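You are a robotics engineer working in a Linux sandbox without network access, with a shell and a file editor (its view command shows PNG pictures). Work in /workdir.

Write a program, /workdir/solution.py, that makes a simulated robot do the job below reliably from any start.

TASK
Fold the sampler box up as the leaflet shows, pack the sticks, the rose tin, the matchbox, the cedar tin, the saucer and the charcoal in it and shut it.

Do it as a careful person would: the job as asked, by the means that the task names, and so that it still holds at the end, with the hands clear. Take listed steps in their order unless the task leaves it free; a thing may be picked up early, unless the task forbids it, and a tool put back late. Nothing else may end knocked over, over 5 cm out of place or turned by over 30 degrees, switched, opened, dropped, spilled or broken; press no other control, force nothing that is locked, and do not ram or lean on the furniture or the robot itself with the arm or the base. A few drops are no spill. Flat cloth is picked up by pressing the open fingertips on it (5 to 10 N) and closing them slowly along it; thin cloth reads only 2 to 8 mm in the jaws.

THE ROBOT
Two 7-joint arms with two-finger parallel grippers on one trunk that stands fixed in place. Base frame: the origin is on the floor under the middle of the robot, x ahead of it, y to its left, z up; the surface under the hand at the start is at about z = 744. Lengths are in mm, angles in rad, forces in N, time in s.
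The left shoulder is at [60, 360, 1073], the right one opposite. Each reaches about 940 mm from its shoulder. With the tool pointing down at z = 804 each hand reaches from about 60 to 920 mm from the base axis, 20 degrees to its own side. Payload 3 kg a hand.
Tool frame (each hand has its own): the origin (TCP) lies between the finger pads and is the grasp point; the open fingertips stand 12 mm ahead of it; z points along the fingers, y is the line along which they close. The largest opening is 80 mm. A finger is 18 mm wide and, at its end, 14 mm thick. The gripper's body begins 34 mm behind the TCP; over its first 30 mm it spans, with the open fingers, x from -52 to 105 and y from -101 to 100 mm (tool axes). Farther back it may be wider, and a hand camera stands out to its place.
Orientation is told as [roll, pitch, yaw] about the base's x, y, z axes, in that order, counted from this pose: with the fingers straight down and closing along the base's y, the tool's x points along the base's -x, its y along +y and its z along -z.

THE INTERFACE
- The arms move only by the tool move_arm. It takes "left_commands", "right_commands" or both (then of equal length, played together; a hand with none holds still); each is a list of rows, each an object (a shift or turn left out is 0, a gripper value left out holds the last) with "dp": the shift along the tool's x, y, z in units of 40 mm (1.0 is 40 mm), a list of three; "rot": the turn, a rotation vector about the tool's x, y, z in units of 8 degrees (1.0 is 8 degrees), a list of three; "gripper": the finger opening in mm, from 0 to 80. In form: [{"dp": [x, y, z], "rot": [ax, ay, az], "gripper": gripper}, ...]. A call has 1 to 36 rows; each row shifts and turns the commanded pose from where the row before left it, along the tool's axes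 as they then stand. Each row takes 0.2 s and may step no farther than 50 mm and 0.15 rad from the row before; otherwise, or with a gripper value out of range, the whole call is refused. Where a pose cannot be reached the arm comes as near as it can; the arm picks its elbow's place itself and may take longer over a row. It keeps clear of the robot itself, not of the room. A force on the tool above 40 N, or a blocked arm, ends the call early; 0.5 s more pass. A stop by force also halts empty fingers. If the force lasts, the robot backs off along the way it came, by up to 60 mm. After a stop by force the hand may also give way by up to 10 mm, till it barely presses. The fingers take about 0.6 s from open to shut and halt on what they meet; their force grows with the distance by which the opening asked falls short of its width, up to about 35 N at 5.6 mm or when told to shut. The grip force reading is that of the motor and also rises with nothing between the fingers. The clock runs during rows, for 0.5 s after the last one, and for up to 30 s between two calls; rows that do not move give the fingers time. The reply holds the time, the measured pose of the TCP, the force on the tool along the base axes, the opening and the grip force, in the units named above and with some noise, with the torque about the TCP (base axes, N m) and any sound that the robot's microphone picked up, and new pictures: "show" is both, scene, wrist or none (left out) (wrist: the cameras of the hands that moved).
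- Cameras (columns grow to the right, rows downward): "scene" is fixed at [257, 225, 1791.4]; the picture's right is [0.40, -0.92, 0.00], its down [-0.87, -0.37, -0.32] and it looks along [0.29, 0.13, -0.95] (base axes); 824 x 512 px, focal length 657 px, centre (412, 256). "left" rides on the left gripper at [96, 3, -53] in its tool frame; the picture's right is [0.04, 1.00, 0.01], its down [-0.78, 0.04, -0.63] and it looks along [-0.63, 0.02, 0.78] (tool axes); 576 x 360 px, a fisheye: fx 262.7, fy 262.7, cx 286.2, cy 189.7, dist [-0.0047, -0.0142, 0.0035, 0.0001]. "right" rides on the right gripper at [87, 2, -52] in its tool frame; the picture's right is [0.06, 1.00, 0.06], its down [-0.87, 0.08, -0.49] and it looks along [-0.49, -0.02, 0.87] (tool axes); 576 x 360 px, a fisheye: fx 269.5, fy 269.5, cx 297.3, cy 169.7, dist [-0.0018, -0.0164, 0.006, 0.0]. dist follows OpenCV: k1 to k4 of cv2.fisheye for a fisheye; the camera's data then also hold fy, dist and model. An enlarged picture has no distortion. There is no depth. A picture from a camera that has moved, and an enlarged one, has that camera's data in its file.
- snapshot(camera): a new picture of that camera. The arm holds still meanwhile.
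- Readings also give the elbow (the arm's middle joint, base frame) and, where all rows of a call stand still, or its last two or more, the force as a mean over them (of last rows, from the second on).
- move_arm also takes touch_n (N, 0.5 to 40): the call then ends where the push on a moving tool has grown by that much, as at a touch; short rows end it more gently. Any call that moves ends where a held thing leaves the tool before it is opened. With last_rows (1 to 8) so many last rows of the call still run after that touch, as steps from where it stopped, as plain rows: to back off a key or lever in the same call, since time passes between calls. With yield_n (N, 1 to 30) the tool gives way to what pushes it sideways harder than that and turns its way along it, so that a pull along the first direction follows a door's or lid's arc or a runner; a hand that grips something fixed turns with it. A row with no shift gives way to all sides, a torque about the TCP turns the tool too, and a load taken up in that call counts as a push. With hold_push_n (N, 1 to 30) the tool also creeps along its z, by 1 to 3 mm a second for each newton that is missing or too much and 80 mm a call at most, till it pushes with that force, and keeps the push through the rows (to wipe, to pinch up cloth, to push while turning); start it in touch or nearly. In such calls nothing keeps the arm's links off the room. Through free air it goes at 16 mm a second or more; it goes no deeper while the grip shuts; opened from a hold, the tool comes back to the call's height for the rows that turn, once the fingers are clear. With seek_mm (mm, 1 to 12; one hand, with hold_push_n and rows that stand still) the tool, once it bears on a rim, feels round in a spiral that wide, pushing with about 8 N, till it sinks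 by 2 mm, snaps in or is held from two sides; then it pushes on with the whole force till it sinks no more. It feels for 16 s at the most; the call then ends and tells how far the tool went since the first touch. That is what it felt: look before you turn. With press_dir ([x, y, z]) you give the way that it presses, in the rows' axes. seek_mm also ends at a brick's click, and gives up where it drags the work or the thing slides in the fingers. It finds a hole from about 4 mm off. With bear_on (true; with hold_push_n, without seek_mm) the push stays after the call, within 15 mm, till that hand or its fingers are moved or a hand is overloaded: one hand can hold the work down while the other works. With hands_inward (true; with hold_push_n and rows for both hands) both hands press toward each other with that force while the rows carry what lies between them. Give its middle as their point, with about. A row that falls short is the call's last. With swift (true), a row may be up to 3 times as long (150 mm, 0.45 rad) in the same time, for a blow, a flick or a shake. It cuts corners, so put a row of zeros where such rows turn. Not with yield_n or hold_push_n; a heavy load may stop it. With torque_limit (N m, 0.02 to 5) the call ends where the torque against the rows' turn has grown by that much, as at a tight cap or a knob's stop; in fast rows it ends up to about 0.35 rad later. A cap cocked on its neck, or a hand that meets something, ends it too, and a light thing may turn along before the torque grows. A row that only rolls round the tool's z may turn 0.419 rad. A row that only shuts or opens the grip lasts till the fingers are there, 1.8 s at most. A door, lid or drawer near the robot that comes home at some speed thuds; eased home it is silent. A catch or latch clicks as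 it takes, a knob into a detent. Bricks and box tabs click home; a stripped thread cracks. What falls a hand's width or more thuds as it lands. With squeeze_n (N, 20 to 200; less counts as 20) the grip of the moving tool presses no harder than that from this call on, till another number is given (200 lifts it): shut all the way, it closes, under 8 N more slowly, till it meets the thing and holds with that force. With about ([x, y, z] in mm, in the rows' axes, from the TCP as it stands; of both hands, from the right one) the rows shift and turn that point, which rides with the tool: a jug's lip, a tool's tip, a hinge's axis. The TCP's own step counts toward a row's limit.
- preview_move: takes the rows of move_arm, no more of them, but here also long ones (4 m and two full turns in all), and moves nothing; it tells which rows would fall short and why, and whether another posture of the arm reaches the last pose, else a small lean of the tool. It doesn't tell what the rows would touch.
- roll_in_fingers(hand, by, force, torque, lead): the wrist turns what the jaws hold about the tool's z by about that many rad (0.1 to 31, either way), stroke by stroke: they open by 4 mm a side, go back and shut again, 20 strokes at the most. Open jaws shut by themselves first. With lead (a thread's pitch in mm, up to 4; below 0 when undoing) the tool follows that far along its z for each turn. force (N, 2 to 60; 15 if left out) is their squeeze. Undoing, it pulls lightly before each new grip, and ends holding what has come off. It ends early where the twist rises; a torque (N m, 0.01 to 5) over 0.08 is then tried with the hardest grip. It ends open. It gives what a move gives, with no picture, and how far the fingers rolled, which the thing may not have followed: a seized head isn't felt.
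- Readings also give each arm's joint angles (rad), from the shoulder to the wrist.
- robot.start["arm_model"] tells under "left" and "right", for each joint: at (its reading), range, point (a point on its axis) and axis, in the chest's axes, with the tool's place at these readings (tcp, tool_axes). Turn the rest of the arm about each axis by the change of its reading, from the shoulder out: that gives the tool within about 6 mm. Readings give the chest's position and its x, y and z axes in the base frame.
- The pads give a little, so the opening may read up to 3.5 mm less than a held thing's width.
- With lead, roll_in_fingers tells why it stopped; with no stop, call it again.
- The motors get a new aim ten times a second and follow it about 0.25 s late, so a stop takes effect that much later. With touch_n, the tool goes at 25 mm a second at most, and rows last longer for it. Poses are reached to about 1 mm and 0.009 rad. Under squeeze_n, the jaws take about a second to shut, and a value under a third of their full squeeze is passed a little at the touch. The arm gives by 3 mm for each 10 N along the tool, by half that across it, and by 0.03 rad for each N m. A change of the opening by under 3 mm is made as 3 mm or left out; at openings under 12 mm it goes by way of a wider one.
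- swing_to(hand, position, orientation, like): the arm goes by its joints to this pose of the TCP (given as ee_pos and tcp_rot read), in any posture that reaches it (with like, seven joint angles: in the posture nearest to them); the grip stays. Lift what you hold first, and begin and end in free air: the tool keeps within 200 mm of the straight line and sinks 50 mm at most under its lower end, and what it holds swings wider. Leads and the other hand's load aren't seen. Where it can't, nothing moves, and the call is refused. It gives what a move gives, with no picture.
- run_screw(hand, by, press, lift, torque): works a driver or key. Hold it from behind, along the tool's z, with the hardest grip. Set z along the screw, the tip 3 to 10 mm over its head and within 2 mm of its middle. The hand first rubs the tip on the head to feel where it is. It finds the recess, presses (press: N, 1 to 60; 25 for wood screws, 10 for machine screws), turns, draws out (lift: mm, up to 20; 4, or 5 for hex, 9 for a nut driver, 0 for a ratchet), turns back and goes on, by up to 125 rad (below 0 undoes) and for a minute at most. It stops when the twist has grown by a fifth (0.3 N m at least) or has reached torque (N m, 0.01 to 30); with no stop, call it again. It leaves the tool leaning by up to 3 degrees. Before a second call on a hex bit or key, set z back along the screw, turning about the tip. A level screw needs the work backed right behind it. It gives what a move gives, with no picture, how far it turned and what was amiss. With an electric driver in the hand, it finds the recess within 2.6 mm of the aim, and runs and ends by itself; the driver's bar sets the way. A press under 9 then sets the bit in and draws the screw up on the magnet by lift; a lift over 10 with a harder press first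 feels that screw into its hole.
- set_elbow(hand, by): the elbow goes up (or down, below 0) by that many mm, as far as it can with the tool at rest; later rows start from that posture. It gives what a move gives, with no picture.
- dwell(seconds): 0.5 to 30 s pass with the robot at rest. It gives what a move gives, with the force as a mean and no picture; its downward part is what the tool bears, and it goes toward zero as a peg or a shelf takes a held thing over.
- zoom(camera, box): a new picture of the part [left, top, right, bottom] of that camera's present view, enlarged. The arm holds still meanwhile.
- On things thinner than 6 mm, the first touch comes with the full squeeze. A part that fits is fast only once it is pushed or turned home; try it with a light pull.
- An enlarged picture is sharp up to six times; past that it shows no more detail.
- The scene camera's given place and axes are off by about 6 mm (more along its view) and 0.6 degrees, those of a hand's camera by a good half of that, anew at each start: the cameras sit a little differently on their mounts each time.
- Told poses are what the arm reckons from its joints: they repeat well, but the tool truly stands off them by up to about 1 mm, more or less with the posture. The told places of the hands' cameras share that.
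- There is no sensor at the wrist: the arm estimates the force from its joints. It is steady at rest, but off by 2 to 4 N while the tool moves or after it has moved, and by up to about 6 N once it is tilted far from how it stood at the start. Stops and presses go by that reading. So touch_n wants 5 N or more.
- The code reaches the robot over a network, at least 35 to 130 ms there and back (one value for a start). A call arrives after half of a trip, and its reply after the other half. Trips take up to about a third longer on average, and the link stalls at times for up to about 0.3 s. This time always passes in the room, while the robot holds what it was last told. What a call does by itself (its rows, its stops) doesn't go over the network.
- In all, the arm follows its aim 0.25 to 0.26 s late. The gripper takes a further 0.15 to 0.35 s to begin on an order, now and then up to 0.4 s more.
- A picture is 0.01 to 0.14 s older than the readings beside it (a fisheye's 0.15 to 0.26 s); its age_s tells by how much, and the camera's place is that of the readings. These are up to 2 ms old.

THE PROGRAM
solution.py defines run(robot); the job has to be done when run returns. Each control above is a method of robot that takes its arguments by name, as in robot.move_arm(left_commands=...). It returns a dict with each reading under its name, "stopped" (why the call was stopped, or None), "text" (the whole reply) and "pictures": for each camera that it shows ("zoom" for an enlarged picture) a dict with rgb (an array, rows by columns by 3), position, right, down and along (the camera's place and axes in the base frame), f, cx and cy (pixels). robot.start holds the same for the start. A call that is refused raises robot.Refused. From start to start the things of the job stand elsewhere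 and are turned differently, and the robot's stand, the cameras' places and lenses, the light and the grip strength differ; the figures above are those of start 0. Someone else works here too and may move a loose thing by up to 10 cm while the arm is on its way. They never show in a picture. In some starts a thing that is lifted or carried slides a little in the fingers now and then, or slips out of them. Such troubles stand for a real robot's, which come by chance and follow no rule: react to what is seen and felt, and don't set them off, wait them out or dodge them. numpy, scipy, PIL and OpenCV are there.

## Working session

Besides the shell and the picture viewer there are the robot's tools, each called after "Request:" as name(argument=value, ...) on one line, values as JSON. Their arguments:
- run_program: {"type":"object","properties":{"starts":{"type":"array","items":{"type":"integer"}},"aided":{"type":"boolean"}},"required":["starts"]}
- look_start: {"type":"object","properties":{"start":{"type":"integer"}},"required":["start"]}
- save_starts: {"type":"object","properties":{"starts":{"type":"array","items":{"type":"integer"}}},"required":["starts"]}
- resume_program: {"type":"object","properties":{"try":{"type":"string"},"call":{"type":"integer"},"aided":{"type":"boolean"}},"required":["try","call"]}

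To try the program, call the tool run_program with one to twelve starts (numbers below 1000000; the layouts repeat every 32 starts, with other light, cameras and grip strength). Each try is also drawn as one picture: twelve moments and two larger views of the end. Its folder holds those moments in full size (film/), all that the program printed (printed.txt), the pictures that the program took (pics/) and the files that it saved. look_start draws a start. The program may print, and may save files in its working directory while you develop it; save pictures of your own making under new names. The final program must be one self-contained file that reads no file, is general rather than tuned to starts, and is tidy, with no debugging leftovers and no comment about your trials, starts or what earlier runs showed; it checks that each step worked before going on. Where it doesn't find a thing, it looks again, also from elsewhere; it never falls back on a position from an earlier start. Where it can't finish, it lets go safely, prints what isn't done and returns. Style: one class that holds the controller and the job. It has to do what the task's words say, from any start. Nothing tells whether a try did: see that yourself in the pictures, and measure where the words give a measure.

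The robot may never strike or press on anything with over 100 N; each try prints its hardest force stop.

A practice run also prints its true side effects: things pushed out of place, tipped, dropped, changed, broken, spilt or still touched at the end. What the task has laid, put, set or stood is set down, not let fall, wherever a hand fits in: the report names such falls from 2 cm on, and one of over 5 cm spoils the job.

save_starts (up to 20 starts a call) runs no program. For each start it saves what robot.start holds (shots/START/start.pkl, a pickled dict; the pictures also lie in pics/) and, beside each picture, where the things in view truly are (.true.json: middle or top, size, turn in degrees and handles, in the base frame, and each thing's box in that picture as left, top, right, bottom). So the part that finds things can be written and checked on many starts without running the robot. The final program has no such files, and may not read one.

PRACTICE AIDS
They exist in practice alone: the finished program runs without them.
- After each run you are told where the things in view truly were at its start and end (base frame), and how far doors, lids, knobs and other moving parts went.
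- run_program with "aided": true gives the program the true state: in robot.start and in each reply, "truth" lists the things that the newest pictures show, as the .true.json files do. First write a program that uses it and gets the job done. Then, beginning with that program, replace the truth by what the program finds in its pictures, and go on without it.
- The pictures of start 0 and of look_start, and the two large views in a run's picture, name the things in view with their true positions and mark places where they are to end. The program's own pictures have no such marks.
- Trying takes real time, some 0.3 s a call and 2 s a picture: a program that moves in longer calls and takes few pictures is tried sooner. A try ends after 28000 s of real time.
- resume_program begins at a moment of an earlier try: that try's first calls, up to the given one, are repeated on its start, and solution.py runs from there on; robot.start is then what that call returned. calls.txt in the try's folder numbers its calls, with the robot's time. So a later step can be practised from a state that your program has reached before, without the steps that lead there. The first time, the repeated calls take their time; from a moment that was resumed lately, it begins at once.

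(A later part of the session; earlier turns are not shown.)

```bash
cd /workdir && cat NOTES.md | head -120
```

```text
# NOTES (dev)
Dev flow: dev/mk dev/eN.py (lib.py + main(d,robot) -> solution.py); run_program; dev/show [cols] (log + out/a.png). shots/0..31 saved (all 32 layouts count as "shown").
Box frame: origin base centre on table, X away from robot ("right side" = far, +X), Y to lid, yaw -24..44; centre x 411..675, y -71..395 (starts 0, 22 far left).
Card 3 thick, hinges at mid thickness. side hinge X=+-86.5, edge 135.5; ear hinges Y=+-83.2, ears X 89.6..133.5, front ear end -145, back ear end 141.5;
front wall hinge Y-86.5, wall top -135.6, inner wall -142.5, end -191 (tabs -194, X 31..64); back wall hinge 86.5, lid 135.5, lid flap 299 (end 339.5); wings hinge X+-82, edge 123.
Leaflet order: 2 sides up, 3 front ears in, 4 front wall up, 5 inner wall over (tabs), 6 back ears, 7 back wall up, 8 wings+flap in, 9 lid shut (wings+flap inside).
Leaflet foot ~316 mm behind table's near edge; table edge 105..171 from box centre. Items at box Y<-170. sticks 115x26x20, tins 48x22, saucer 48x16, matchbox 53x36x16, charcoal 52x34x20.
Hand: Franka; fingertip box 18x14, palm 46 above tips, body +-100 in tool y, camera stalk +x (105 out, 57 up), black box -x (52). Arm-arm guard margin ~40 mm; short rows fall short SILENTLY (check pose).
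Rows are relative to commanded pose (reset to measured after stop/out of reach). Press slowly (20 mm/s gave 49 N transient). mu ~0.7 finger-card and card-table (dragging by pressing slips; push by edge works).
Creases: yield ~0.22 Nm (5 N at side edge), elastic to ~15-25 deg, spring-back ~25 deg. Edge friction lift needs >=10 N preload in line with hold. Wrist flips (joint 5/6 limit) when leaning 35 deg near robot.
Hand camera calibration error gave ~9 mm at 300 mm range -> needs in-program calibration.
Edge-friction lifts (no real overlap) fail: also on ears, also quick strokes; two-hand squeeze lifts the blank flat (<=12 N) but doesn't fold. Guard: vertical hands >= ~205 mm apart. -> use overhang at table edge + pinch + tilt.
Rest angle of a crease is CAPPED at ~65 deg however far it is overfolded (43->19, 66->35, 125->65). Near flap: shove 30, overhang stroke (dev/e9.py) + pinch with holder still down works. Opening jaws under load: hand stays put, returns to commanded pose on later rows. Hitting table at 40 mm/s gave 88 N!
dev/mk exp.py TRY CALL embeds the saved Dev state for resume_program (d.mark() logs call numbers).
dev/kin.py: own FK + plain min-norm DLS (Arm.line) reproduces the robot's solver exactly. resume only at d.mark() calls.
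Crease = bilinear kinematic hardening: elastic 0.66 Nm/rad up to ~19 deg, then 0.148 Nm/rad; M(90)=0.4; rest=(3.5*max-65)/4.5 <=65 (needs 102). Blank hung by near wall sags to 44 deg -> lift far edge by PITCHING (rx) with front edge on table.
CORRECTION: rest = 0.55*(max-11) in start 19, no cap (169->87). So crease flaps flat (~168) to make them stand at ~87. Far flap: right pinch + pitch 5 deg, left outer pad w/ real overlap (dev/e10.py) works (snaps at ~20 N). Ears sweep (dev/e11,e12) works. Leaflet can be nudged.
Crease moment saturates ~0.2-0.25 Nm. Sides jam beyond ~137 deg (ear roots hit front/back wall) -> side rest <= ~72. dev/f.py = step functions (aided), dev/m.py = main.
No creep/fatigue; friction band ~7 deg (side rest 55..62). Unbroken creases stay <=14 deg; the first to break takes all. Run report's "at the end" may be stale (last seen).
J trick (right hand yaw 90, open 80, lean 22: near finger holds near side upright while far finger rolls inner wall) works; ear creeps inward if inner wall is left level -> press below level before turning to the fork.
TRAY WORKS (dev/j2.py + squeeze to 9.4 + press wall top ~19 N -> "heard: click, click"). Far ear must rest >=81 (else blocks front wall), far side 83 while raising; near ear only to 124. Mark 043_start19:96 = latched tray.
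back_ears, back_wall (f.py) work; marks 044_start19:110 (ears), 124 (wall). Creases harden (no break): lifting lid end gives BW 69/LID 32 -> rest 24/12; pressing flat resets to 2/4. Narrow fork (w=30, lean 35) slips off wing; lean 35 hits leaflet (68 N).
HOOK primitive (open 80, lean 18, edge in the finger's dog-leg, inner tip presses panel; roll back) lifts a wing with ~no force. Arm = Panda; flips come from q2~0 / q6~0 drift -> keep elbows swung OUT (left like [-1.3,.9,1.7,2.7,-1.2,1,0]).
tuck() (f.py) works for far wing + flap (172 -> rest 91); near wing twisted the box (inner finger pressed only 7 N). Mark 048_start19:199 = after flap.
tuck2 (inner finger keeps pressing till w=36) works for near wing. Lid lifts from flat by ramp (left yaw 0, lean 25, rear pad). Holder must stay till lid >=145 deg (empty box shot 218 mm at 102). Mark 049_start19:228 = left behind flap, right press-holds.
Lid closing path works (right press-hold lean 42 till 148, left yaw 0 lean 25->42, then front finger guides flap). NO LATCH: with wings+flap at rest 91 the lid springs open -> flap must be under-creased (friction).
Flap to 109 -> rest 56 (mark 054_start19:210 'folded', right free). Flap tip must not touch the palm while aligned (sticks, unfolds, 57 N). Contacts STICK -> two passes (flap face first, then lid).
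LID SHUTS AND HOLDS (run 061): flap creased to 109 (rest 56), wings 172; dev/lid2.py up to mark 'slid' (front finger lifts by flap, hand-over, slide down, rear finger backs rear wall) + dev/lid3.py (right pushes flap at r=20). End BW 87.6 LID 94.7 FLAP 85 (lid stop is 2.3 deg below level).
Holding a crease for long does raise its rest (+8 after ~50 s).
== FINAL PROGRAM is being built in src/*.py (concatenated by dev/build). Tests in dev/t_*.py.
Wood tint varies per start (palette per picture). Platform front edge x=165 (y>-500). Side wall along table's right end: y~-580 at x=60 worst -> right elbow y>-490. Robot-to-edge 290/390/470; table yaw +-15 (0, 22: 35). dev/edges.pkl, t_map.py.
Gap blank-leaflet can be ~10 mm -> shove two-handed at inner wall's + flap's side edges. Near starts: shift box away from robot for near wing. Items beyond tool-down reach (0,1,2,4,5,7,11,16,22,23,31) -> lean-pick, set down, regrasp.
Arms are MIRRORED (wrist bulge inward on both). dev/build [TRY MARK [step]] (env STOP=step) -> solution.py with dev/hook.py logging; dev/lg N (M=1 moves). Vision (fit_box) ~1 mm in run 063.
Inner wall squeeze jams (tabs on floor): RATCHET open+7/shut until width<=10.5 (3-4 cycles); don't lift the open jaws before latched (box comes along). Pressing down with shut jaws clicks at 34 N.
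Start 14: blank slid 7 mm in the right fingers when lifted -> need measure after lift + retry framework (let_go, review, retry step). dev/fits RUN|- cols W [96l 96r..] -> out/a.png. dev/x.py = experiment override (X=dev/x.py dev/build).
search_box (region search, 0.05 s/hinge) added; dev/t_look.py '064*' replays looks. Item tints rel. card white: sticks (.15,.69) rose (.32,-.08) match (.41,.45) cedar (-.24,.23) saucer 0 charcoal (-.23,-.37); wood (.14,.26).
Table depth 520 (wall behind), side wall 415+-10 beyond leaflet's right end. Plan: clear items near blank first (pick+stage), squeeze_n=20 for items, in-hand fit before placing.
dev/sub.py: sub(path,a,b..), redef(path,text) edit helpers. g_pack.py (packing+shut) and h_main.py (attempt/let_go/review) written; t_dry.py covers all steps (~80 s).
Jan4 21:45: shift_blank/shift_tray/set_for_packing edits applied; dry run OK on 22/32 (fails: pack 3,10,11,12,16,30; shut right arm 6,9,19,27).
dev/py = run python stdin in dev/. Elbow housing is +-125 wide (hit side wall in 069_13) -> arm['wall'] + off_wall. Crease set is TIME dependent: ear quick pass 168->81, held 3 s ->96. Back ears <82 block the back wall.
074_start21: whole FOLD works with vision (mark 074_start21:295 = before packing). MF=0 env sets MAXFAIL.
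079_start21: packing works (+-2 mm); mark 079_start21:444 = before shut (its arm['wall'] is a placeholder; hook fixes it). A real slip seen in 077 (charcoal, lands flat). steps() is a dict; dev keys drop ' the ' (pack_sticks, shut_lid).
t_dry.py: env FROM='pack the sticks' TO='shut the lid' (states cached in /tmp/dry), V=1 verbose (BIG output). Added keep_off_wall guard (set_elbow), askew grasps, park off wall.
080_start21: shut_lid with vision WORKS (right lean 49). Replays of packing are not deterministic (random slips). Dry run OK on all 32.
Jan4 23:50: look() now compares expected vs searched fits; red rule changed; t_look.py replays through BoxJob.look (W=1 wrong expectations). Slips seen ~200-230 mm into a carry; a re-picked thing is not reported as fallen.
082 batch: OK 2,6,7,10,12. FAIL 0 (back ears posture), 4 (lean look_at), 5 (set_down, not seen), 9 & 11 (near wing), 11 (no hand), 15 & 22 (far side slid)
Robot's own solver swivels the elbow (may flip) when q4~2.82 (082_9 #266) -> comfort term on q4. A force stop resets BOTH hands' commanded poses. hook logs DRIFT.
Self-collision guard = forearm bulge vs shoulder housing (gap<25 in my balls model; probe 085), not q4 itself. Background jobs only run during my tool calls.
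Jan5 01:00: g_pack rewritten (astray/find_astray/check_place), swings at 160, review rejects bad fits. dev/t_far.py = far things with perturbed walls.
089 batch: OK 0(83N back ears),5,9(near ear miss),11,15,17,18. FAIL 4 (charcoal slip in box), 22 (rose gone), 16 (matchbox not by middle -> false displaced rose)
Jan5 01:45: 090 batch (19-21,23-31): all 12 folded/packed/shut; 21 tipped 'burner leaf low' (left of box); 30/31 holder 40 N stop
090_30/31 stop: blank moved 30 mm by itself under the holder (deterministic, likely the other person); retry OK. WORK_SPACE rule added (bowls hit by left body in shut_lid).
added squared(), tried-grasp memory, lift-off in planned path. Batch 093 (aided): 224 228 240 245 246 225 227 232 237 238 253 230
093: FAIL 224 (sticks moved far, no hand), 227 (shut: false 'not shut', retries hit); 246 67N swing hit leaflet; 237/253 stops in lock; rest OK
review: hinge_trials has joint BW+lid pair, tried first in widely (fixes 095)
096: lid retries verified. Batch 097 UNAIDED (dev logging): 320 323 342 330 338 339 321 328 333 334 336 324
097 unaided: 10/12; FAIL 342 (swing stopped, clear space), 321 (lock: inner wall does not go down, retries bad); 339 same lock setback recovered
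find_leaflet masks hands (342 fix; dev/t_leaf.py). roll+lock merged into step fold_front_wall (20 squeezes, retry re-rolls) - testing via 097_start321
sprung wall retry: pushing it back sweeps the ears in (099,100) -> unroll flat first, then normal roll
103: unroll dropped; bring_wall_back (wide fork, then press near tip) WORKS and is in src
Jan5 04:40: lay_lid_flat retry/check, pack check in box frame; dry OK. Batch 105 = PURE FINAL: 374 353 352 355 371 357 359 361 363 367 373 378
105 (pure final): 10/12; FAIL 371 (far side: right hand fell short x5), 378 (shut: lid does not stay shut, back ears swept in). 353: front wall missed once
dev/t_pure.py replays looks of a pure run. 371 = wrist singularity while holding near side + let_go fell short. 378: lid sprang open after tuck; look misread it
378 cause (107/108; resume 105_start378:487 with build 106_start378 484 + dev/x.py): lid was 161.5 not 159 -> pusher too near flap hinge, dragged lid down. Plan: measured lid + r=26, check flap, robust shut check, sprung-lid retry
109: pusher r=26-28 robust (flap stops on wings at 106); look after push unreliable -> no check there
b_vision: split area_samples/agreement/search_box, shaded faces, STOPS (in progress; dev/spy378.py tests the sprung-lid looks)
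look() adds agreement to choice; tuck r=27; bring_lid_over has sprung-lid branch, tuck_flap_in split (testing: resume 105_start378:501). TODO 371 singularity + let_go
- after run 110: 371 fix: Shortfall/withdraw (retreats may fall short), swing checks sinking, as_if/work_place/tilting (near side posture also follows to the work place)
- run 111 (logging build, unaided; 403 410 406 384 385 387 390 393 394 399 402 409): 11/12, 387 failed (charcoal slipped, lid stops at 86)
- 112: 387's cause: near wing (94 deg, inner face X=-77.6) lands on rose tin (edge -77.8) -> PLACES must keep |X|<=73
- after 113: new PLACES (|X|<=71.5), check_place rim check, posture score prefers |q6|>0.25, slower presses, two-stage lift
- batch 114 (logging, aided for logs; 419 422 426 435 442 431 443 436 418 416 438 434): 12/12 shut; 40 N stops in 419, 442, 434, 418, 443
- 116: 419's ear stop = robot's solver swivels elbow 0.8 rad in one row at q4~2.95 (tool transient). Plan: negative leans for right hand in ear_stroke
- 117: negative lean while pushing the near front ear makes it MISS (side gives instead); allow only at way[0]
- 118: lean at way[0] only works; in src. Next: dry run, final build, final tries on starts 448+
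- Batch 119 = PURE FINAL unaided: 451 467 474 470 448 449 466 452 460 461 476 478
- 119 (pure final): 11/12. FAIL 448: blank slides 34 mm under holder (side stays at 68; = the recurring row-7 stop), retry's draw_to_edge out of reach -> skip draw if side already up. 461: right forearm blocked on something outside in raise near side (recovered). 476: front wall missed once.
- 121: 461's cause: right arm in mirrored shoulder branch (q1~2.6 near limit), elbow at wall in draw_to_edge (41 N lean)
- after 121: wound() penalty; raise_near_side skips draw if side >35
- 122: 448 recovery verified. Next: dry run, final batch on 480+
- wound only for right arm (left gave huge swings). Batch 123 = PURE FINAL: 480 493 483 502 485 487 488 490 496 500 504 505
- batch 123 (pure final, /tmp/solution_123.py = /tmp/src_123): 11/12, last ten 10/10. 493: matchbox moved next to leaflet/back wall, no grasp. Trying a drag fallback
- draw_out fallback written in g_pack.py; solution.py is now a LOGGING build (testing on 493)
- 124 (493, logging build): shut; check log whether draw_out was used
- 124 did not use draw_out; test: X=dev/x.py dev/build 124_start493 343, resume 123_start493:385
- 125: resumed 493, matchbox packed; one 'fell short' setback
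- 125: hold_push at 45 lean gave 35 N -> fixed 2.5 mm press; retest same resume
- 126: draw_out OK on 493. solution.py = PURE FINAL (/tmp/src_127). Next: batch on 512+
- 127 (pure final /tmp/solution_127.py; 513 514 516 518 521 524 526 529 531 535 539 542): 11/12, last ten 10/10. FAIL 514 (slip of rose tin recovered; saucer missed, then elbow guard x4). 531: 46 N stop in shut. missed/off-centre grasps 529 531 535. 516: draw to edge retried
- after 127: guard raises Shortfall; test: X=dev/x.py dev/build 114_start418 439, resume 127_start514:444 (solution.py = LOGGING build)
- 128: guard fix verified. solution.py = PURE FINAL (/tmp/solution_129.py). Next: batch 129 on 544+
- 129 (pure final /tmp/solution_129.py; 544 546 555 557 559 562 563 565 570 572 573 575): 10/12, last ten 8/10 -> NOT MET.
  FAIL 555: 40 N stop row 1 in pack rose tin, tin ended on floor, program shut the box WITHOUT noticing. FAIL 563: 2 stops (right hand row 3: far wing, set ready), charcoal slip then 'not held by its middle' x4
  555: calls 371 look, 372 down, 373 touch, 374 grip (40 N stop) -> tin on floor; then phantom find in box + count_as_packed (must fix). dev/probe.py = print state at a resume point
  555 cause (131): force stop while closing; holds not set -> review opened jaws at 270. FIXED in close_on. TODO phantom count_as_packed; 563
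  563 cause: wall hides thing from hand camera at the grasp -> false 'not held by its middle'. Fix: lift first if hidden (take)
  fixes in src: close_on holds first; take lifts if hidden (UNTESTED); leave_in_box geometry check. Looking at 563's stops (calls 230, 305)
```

```bash
cd /workdir && cat src/g_pack.py
```

```text
    # ----- Finding the things -----------------------------------------------------------------

    def others(self, name):
        return [thing for thing in (*self.things.values(), *self.contents()) if thing['name'] != name]

    def may_stand(self, name, points):
        depth, along, _ = np.moveaxis(self.on_table(points), -1, 0)
        return np.all([depth > -15, depth < TABLE_DEPTH - 10, along > self.leaflet - TABLE_END, along < self.station + 350,
                       (depth < LEAFLET_FOOT - 10) | (along < self.leaflet - 10),
                       *[gap_to(other, points) > 5 for other in self.others(name)]], 0)

    def thing_camera(self, hand):
        camera, = self.cameras([self.view(hand)])
        return colour_maps(camera, self.box['z'], self.hands_now() + box_solids(self.box) + self.walls())

    def look_down(self, point, yaw):
        self.travel('right', self.within_reach('right', self.in_open((point, rz(self.edge[1] + yaw) @ DOWN))))
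        self.grip('right', 80, hold=1)
        return self.thing_camera('right')

    def spot_things(self, names):
        """Looks over the table, from one place after another, till it is sure of these things."""
        middle = (self.leaflet - TABLE_END + self.station - 150) / 2
        scores = dict.fromkeys(names, LIKELY)
        self.park('left')
        for depth, along, yaw in ((260, 0, 0), (130, 30, 90), (300, 0, 150), (130, 200, 90)):
            camera = self.look_down(self.table_point(depth, middle + along, 290), yaw)
            for name in [name for name in names if scores[name] < SURE]:
                score, thing = find_thing(camera, name, self.table_point(260, middle + 100), 400, partial(self.may_stand, name))
                if score > scores[name]:
                    scores[name], self.things[name] = score, thing
            if min(scores.values()) >= SURE:
                break
        if min(scores.values()) <= LIKELY:
            raise Setback('not seen: ' + ', '.join(name for name in names if name not in self.things))

    def find_astray(self, name):
        """Looks from three sides at where a thing left the hand; it may lie in the box, on others or aslant."""
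        dropped = self.astray[name]
        self.park('left')
        cameras = [self.look_down(dropped['foot'] + vec(0, 0, 170), yaw) for yaw in (0, 80, 160)]
        del self.astray[name]
        for packed in self.contents():
            score, thing = refit_thing(cameras, packed)
            if score > SURE and gap_to(packed, dropped['foot']) < 70:
                self.check_place(packed, thing)
        guesses = [find_thing(camera, name, dropped['foot'], 130, partial(self.may_stand, name))[1] for camera in cameras]
        flat = best_of(*[fit_thing(cameras, guess, shift=(9, 9, 2)) for guess in (*guesses, dropped) if guess])
        loose = best_of(*[fit_thing(cameras, guess, (20, 20, 10), (35, 35, 40), 1000) for guess in (flat[1], dropped)])
        score, thing = best_of(flat, (loose[0] - 0.02, loose[1]))
        if score > LIKELY:
            thing['foot'][2] = max(thing['foot'][2], self.box['z'] + CARD * self.is_in_box(thing))
            self.things[name] = thing

    def is_in_box(self, thing):
        return abs(self.to_box(thing['foot'])[:2]).max() < 85

    def check_place(self, place, thing):
        """Counts the thing as packed if it lies flat in its place, clear of where the wings and the flap come down."""
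        x, y, _ = np.transpose([self.to_box(point) for point in thing['foot'] + rim_of(thing)])
        self.packed.pop(thing['name'], None)
        self.things[thing['name']] = thing
        if math.dist(thing['foot'], place['foot']) < 7 and abs(x).max() < 76 and y.min() > -73 and not thing.get('aslant'):
            self.count_as_packed(thing['name'])

    def leave_in_box(self, thing):
        """Counts a thing that no hand can take up again as packed, unless a wall of the box was mistaken for it."""
        x, y, _ = np.transpose([self.to_box(point) for point in thing['foot'] + 0.8 * rim_of(thing)])
        if abs(x).max() > 88 or y.min() < -81:
            del self.things[thing['name']]
            raise Setback(f'the {thing["name"]} is not to be seen in the box')
        self.count_as_packed(thing['name'])

    def count_as_packed(self, name):
        thing = self.things.pop(name)
        self.packed[name] = dict(thing, foot=self.to_box(thing['foot']), yaw=thing['yaw'] - self.box['yaw'])

    def locate_things(self):
        for name in list(self.astray):
            self.find_astray(name)
        missing = [name for name in THINGS if name not in self.things and name not in self.packed]
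        if missing:
            self.spot_things(missing)

    def look_at(self, hand, seen):
        """Measures a thing anew, from the hand above it."""
        name, camera = seen['name'], self.thing_camera(hand)
        score, thing = best_of(refit_thing([camera], seen), find_thing(camera, name, seen['foot'], 130, partial(self.may_stand, name)))
        if score < LIKELY:
            self.lose(name, seen['foot'])
            raise Setback(f'the {name} is gone from its place')
        thing['yaw'] = seen['yaw'] + (0 if is_round(thing) else wrap(thing['yaw'] - seen['yaw'], 180))
        self.things[name] = thing
        return thing

    def lose(self, name, point):
        self.things.pop(name, None)
        self.astray[name] = dict(name=name, size=THINGS[name][0], foot=vec(*point[:2], self.box['z']), yaw=self.box['yaw'])

    # ----- Packing ----------------------------------------------------------------------------

    def obstacles(self, name):
        return self.walls(3) + box_solids(self.box) + [thing_solid(thing) for thing in self.others(name)]

    def grasp(self, thing, twist, lean):
        """The pose that holds the thing; `twist` is the hand's yaw against the thing's."""
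        height = max(4.5 + TIP * cos(lean) + 7 * abs(sin(lean)), thing['size'][2] / 2 + 3)
        return thing['foot'] + vec(0, 0, height), rz(thing['yaw'] + twist) @ ry(lean) @ DOWN, None

    def room_for(self, pose, opening, obstacles):
        """The hand's least gap to anything, where a gap at its body counts for half."""
        body = pose[0] + BODY_POINTS @ pose[1].T
        return min(least_gap(finger_points(pose, opening), obstacles), least_gap(body, obstacles) / 2,
                   (body[:, 2].min() - self.box['z']) / 2 - 2)

    def grasps(self, thing, upright):
        """Ways to take the thing, the best first: hand, twist, lean and opening.

        Unless the hand is to be upright and square to the thing, it may lean or take it askew.
        """
        obstacles, found = self.obstacles(thing['name']), []
        square = 'tilt' in thing or upright and not is_round(thing)
        for hand in HANDS:
            natural = bearing(thing['foot'] - self.arms[hand]['point'][0]) - 70 * self.arms[hand]['side']
            for twist in range(0, 360, 180 if square else 10):
                along, across, _ = rim_of(dict(thing, yaw=-twist)).T
                width = 2 * across[abs(along) < 10].max()
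                merit = ((thing['size'][1] - width) / 2 - 12 * (twist % 90 > 0 and not is_round(thing))
                         - abs(wrap(thing['yaw'] + twist - natural)) / 40 - 14 * (hand == 'left')
                         - 10 * sum(math.dist(foot, thing['foot']) < 15 and abs(wrap(thing['yaw'] + twist - yaw)) < 25
                                    for foot, yaw in self.tried))
                leans = [0] if upright else sorted(range(-48, 49, 2), key=abs) * int(width < 72)
                leans = [lean for lean in leans if 8 < spare_reach(self.arms[hand], self.grasp(thing, twist, lean)) < 460]
                for lean in leans[:3] + leans[3:9:2] + leans[10::7]:
                    pose = self.grasp(thing, twist, lean)
                    strain = abs(lean) / 2 + max(20 - spare_reach(self.arms[hand], pose), 0) / 2
                    for opening in (min(width + 24, 80), width + 8):
                        room = self.room_for(pose, opening, obstacles)
                        if room > 0.5:
                            found.append((merit + 2 * min(room, 6) + (opening - width) / 4 - strain, hand, twist, lean, opening))
        return [way[1:] for way in sorted(found, reverse=True)]

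    def free_places(self, thing, limit):
        """Places on the table for the thing, clear of the others and to the right of `limit`, the best first."""
        points = lattice(range(50, 290, 15), np.arange(limit - 15, self.leaflet - TABLE_END + 60, -15), (0,))
        feet = self.edge[0] + points @ rz(self.edge[1]).T
        found = []
        for yaw in (thing['yaw'], thing['yaw'] + wrap(self.edge[1] - thing['yaw'], 180)):
            rim = feet[:, None] + rim_of(dict(thing, yaw=yaw))
            depth, along, _ = np.moveaxis(self.on_table(rim), -1, 0)
            gap = np.min([np.full(len(feet), 40)] + [gap_to(other, rim).min(1) for other in self.others(thing['name'])], 0)
            score = 8 * gap - np.linalg.norm(feet - thing['foot'], axis=1) / 2 + points[:, 1] - abs(points[:, 0] - 150)
            found += [(score[k], dict(thing, foot=feet[k], yaw=yaw))
                      for k in np.flatnonzero((along.max(1) < limit) & (depth.min(1) > 25) & (gap > 12))]
        return [place for _, place in sorted(found, key=lambda entry: -entry[0])]

    def places_in_box(self, thing):
        point, yaw, aside = PLACES[thing['name']]
        return [dict(thing, foot=self.to_base((*point, CARD)), yaw=self.box['yaw'] + yaw + half,
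                     aside=rz(self.box['yaw'])[:, :2] @ aside) for half in (0, 180)]

    def places_on_the_way(self, thing):
        """Places before the box from which one hand, upright, reaches the thing's place in the box."""
        def reaches(arm, place, spare):
            return spare_reach(arm, self.grasp(place, 0, 0)) > spare

        arms = [arm for arm in self.arms.values() if reaches(arm, self.places_in_box(thing)[0], 10)]
        return [place for place in self.free_places(thing, self.on_table(self.to_base((0, -170, 0)))[1])
                if math.dist(place['foot'], thing['foot']) > 25 and any(reaches(arm, place, 25) for arm in arms)]

    def carry_path(self, start, goal, thing, place):
        """Low over the other things, and higher only where a wall of the box is to be crossed."""
        ends = [raised(pose, self.box['z'] + 34 - where['foot'][2]) for pose, where in ((start, thing), (goal, place))]
        corners = [ends[0], *map(self.in_open, ends), ends[1]]
        path = [ends[0]]
        for a, b in zip(corners, corners[1:]):
            count = steps_between(a, b, 24, 7.5) * (not np.allclose(a[0], b[0]) or not np.allclose(a[1], b[1]))
            path += [between(a, b, (k + 1) / count) for k in range(count)]
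        return [raised(pose, 30 * self.is_by_wall(pose, thing)) for pose in path]

    def is_by_wall(self, pose, thing):
        x, y, _ = self.to_box(pose[0])
        return self.box['near side'] > 20 and max(abs(x), -y) < 135 + thing['size'][0] / 2

    def reach_for(self, thing, places, upright):
        """Brings a hand above the thing, such that it can take it to one of the places."""
        def suits(place, hand, goal):
            """Whether the hand gets there and, on the table, can later take the thing up again upright."""
            arm, again = self.arms[hand], [self.grasp(place, twist, 0) for twist in (0, 180)]
            if np.linalg.norm((backed(goal, WRIST_BACK)[0] - arm['point'][0])[:2]) < 300 or spare_reach(arm, goal) < 10:
                return False
            if upright:
                return self.wall_gap([goal]) > 3
            return (max(spare_reach(arm, again[0]) for arm in self.arms.values()) > 25 and self.room_for(goal, opening, obstacles) > 2
                    and any(self.room_for(pose, thing['size'][1] + 8, obstacles) > 4 for pose in again))

        obstacles, tries = self.obstacles(thing['name']), dict.fromkeys(HANDS, 60)
        for hand, twist, lean, opening in self.grasps(thing, upright):
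            start, held = self.grasp(thing, twist, lean), squared(thing, twist)
            turned = [dict(place, yaw=place['yaw'] - twist * (upright and is_round(thing))) for place in places if tries[hand] > 0]
            options = islice((place for place in turned if suits(place, hand, self.grasp(place, held, lean))), 2)
            for place in sorted(options, key=lambda place: abs(wrap(place['yaw'] + held - thing['yaw'] - twist))):
                goal = self.grasp(place, held, lean)
                path = [backed(start, 90), start, *self.carry_path(start, goal, thing, place), goal, raised(goal, 140)]
                tries[hand] -= 1
                if min(self.room_for(pose, opening, obstacles) for pose in path[:-2]) > 0.5 and self.reach_ease(hand, path) > 0.15:
                    self.park(OTHER[hand])
                    if self.postures(hand, self.route(path)):
                        self.travel(hand, *path)
                        self.go(hand, backed(start, 90, opening), hold=1)
                        return hand, twist, lean, place
                    tries[hand] -= 10
        return None

    def carry(self, name, places_for, upright):
        """Takes a thing to the best of places_for(thing) and sets it down. Returns the hand, or None if neither can."""
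        for _ in range(4):
            seen = self.things[name]
            plan = self.reach_for(seen, places_for(seen), upright)
            if not plan:
                return None
            hand, twist, lean, place = plan
            thing = self.look_at(hand, seen)
            if max(math.dist(thing['foot'], seen['foot']), math.dist(thing['size'], seen['size']), abs(thing['yaw'] - seen['yaw'])) < 8:
                break
        else:
            raise Setback(f'the {name} is not where it was seen')
        start = self.grasp(thing, twist, lean)
        self.tried.append((thing['foot'], thing['yaw'] + twist))
        taken = self.take(hand, thing, start), thing, start[1][:, 1]
        aside = place.pop('aside', 0)
        position, axes, _ = self.grasp(place, squared(thing, twist), lean)
        path = self.carry_path(start, (position + aside, axes), thing, place)
        self.go(hand, path[0], stride=15, hold=1)
        sag = -self.slide_in_hand(hand, taken)[2]
        self.go(hand, *[raised(pose, max(sag, 0)) for pose in path], stride=26, hold=1)
        self.set_down(hand, (position - self.slide_in_hand(hand, taken), axes, None), aside)
        self.tried.clear()
        if not place.get('aslant'):
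            del self.astray[name]
            self.things[name] = place
        return hand

    def take(self, hand, thing, pose):
        """Lowers the hand onto a thing and grips it. Returns its camera's picture of that."""
        name = thing['name']
        self.lose(name, thing['foot'])
        self.go(hand, raised(pose, 55 if self.is_by_wall(pose, thing) else thing['size'][2] / 2 + 14), stride=25)
        if self.touch(hand, pose) and self.measured(hand)[0][2] > pose[0][2] + 4:
            raise Setback(f'a finger met something beside the {name}')
        self.close_on(hand, name, thing['size'][1], self.jaws[hand] - 2, squeeze=20)
        camera = self.thing_camera(hand)
        sights = thing['foot'] + rim_of(thing) / 2 + vec(0, 0, thing['size'][2]) - camera['position']
        if (cast(camera['position'], sights, box_solids(self.box))[2] < 1).any():
            self.go(hand, raised(pose, 34), stride=15, hold=1)      # out from behind the wall that hides it
            camera = self.thing_camera(hand)
            camera['position'] = camera['position'] - vec(0, 0, 34)
        if pose[1][2, 2] < -cos(10) and math.dist(fit_thing([camera], thing)[1]['foot'], thing['foot']) > 8:
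            raise Setback(f'the {name} is not held by its middle')
        return camera

    def set_down(self, hand, goal, aside):
        """Lowers what the hand holds beside its place, brings it over just clear of the ground and lets it down."""
        beside = goal[0] + aside, goal[1]
        self.go(hand, raised(beside, 28), stride=15)
        if self.touch(hand, raised(beside, 3), 7) and self.measured(hand)[0][2] > goal[0][2] + 8:
            raise Setback(f'the {self.holds[hand][0]} does not come down in its place')
        self.go(hand, raised(beside, 3), raised(goal, 3), stride=3)
        self.touch(hand, raised(goal, -8), 6, 1.2)
        self.release(hand, 4)
        self.go(hand, raised(self.aim[hand], 25), stride=10)
        self.go(hand, raised(self.aim[hand], 70), hold=1)

    def slide_in_hand(self, hand, taken):
        """How far the held thing has slid since it was taken."""
        camera, thing, jaw_axis = taken
        if self.opening(hand) < thing['size'][1] - 8:
            raise Setback(f'the {thing["name"]} slipped out of the fingers')
        (along, up, _), _ = slide_of(camera, thing, jaw_axis, self.view(hand)['rgb'])
        return along * np.cross(self.aim[hand][1][:, 1], (0, 0, 1)) + vec(0, 0, up)

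    def open_places(self, thing):
        """Places to which the thing can slide in a straight line and where a hand can take it, the most open first."""
        card, rim, found = box_solids(self.box), thing['foot'] + rim_of(thing) + vec(0, 0, 1), []
        for angle, length in product(range(0, 360, 15), (30, 60, 90)):
            way = vec(cos(angle), sin(angle), 0)
            swept, foot = np.vstack([rim + way * gone for gone in range(10, length + 1, 10)]), thing['foot'] + way * length
            if self.may_stand(thing['name'], swept).all() and self.on_table(swept)[:, 0].min() > 10 and least_gap(swept, card) > 8:
                room = min([least_gap(foot[None] + vec(0, 0, 40), self.walls() + card)]
                           + [3 * gap_to(other, foot) for other in self.others(thing['name'])])
                found.append((room - length / 4, dict(thing, foot=foot)))
        return (place for _, place in sorted(found, key=lambda entry: -entry[0])[:12] if self.grasps(place, False))

    def pressing(self, thing, axes):
        """The pose that sets the lowest edge of the shut fingers on the thing's top, a little toward the hand."""
        tips = finger_points((np.zeros(3), axes), 0)
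        spot = thing['foot'] + vec(*-axes[:2, 2] * thing['size'][1] / 4, thing['size'][2])
        return spot - tips[tips[:, 2] < tips[:, 2].min() + 1].mean(0), axes, None

    def draw_out(self, thing):
        """Slides a thing that no hand can take into the open, with the shut fingers pressed on its top."""
        name, height, obstacles = thing['name'], thing['size'][2], self.obstacles(thing['name'])
        self.park('left')
        places = islice(self.open_places(thing), 3)
        for roll, lean, place, yaw in product((0, -12, 12, -24, 24), (0, -15, 15, -30, 30, 45), places, range(0, 360, 10)):
            start, goal = [self.pressing(where, rz(yaw) @ ry(lean) @ rx(roll) @ DOWN) for where in (thing, place)]
            path = [backed(start, 75), start, between(start, goal, 0.5), goal, backed(goal, 75)]
            if all(self.room_for(pose, 0, obstacles) > 1 for pose in path) and self.reach_ease('right', path) > 0.15:
                break
        else:
            raise Setback(f'no hand can bring the {name} into the box')
        self.travel('right', *path)
        self.go('right', backed(start, 75, 60), hold=1)
        if math.dist(self.look_at('right', thing)['foot'], thing['foot']) > 6:
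            return
        self.lose(name, place['foot'])
        self.grip('right', 1)
        self.go('right', backed(raised(start, 7), 25), stride=15)
        if self.touch('right', raised(start, 7)) or not self.touch('right', raised(start, 1 - height), 6, 1.2):
            raise Setback(f'the fingers did not come down on the {name}')
        sunk = self.aim['right'][0][2] - start[0][2] - 2.5
        self.go('right', raised(start, sunk), raised(goal, sunk), stride=4)
        self.withdraw('right', raised(goal, 7), backed(goal, 75), stride=8)

    def clear_space(self):
        """Sets aside the things that lie where the blank or a finger has to go."""
        limit = min(self.station - 228, *[self.on_table(self.to_base(corner))[1] - 15
                                          for x, y in ((82, -193), (135, -140)) for corner in ((x, y, 0), (-x, y, 0))])
        for name in THINGS:
            self.locate_things()
            depth, along, _ = self.on_table(self.things[name]['foot'] + rim_of(self.things[name])).T
            if (along > limit)[depth < 270].any() and not self.carry(name, partial(self.free_places, limit=limit - 8), False):
                raise Setback(f'the {name} is in the way and no hand can move it')
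        self.review()

    def pack(self, last):
        """Packs the things up to this one. What can't be taken upright is first set down before the box."""
        names = list(THINGS)[:list(THINGS).index(last) + 1]
        for _ in range(6):
            self.locate_things()
            name = next((name for name in names if name not in self.packed), None)
            if name is None:
                return
            hand = not self.things[name].get('aslant') and self.carry(name, self.places_in_box, True)
            thing = self.things[name]
            if hand:
                self.look(hand)
                score, found = refit_thing([self.thing_camera(hand)], thing)
                if score > LIKELY:
                    self.check_place(self.places_in_box(thing)[0], found)
                else:
                    self.lose(name, thing['foot'])
            elif not self.carry(name, self.places_on_the_way, False):
                if self.is_in_box(thing):
                    self.leave_in_box(self.things[name])
                else:
                    self.draw_out(self.things[name])
        raise Setback(f'the {name} does not come to lie in its place')

    # ----- Shutting ---------------------------------------------------------------------------

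    def under_flap(self, wall, lid, lean, opening, along=176, thick=14):
        """The left hand with its front finger behind the flap."""
        return self.pose(on_lid(wall, lid, along, -15), rx(-lean), (0, -opening / 2 - thick, TIP), opening)

    def behind_lid(self, wall, lid, along, lean, opening=80):
        """The left hand with its rear finger on the lid's outside."""
        return self.pose(on_lid(wall, lid, along, 1.5), rx(-lean), (0, opening / 2, TIP), opening)

    def astride_lid(self, lid, back, along=70):
        """The left hand with one finger on the lid and the other behind the back wall, at Y = back."""
        point = on_lid(90, lid, along, 0)
        return self.pose(point, rx(-math.degrees(math.acos((back - point[1]) / 80))), (0, -40, TIP))

    def on_front_wall(self, z, y=-84):
        """The right hand over the front wall, leaning away from the left one."""
        return self.pose((-25, y, z), rx(49) @ rz(90), (9, 0, TIP), 60)

    def before_flap(self, y, z):
        return self.pose((0, y, z), rx(49) @ rz(90), (-9, 0, TIP), 60)

    def on_flap(self, flap, out, lid=161):
        """The right hand on the flap, so far from its hinge that it folds and doesn't drag the lid down."""
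        _, y, z = on_lid(90, lid, 163.8, 0)
        return self.before_flap(y + 27 * cos(lid + flap) + out * sin(lid + flap), z + 27 * sin(lid + flap) - out * cos(lid + flap))

    def lid_rising(self, beyond=0):
        return [self.under_flap(wall, lid, lean, opening, thick=thick) for wall, lid, lean, opening, thick in (
            (8, 14, 30, 14, 14), (20, 30, 35, 14, 14), (36, 50, 35, 25, 14), (52, 70, 35, 40, 14), (68, 90, 38, 50, 11),
            (82, 110, 40, 60, 5)) if lid > beyond]

    def lid_coming_over(self):
        return [self.behind_lid(*stage) for stage in ((89, 125, 122, 42, 64), (90, 140, 122, 42), (90, 140, 60, 41), (90, 140, 5, 40))]

    def shutting_strokes(self):
        return [('left', [self.under_flap(2, 5, 25, 14, 205), *self.lid_rising(), *self.lid_coming_over(), self.astride_lid(185, 92),
                          self.behind_lid(90, 90, 60, 20)]),
                ('right', [self.on_front_wall(90), self.on_front_wall(47), self.before_flap(-130, 90), self.before_flap(-125, 120),
                           self.on_flap(104, 0), self.before_flap(-130, 90)])]

    def lid_angle(self):
        return self.box['back wall'] + self.box['lid']

    def shut_lid(self):
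        if self.lid_angle() < 155:
            self.bring_lid_over()
            self.tuck_flap_in()
        else:
            self.travel('right', self.before_flap(-130, 120), self.on_front_wall(115, -55), beside=self.behind_lid(90, 90, 60, 20))
            self.travel('left', self.behind_lid(90, 90, 60, 20))
            self.press_lid()
        if 160 < self.lid_angle() < 179:
            self.press_lid()
        if self.lid_angle() < 177:
            raise Setback('the lid does not stay shut')
        for hand in HANDS:
            self.park(hand)

    def press_lid(self):
        """Presses the lid home by its front, where the flap sticks on its way down."""
        self.go('right', self.on_front_wall(115, -55))
        self.touch('right', self.on_front_wall(40, -55), 20, 2)
        self.go('right', self.on_front_wall(90, -55), self.before_flap(-130, 90), hold=2)
        self.look(*HANDS, expect={'back wall': 88, 'lid': 94, 'flap': 85})

    def bring_lid_over(self):
        """Brings the lid over with the left hand, while the right one holds the box."""
        holder, strokes = self.on_front_wall, dict(self.shutting_strokes())
        self.park('left')
        self.travel('right', *strokes['right'], beside=self.behind_lid(90, 140, 122, 42))
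        self.go('right', holder(90), hold=1)
        self.travel('left', *strokes['left'])
        self.grip('left', 14, hold=1)
        self.look(*HANDS)
        wall, lid = self.box['back wall'], self.lid_angle()
        over = self.astride_lid(141, 93, 72)
        self.go('right', holder(90), holder(56), stride=15)
        self.go('right', holder(47), stride=2, hold=1)
        if self.box['lid'] > 25 and lid > 70:       # once creased, it would double up if it were pushed high up
            behind = over[0] + rz(self.box['yaw']) @ vec(0, 130 + 160 * max(cos(lid), 0), 0), over[1], 80
            self.go('left', behind, stride=20, hold=1)
        else:
            self.go('left', self.under_flap(wall, lid, 25, 14, 205), stride=20)
            self.go('left', self.under_flap(wall, lid, 25, 14), stride=8)
            self.go('left', *self.lid_rising(min(lid, 100)), stride=30)
            self.go('left', *self.lid_coming_over(), stride=15)
        self.go('left', over, stride=8, hold=1)
        self.look(*HANDS, expect={'back wall': 88, 'lid': 55})
        self.require('lid', 35)
        self.go('right', holder(54, -86), stride=2)
        self.go('right', holder(60, -105), self.before_flap(-130, 90))

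    def tuck_flap_in(self):
        """The right hand folds the flap in behind the front wall, while the left one lowers the lid."""
        astride, guide = self.astride_lid, self.before_flap
        self.go('left', astride(150, 90, 72), astride(159, 87, 71), stride=8)
        self.go('right', guide(-125, 120), self.on_flap(40, 20), hold=1)
        self.look(*HANDS, expect={'back wall': 88, 'lid': 72, 'flap': 56})
        self.go('right', *[self.on_flap(flap, out) for flap, out in ((40, 3), (60, 1), (80, 0), (104, -3))], stride=5, hold=1)
        self.move([astride(lid, 87) for lid in (162, 167, 173)], [guide(y, 69) for y in (-69.5, -71.5, -73)], stride=2)
        self.go('right', guide(-110, 70), guide(-130, 90))
        self.go('left', astride(176, 90), astride(185, 92), stride=2, hold=1)
        self.go('left', astride(172, 96), stride=3)
        self.go('left', self.behind_lid(90, 90, 60, 20), stride=10, hold=1)
        self.look(*HANDS, expect={'back wall': 88, 'lid': 94, 'flap': 85})
```

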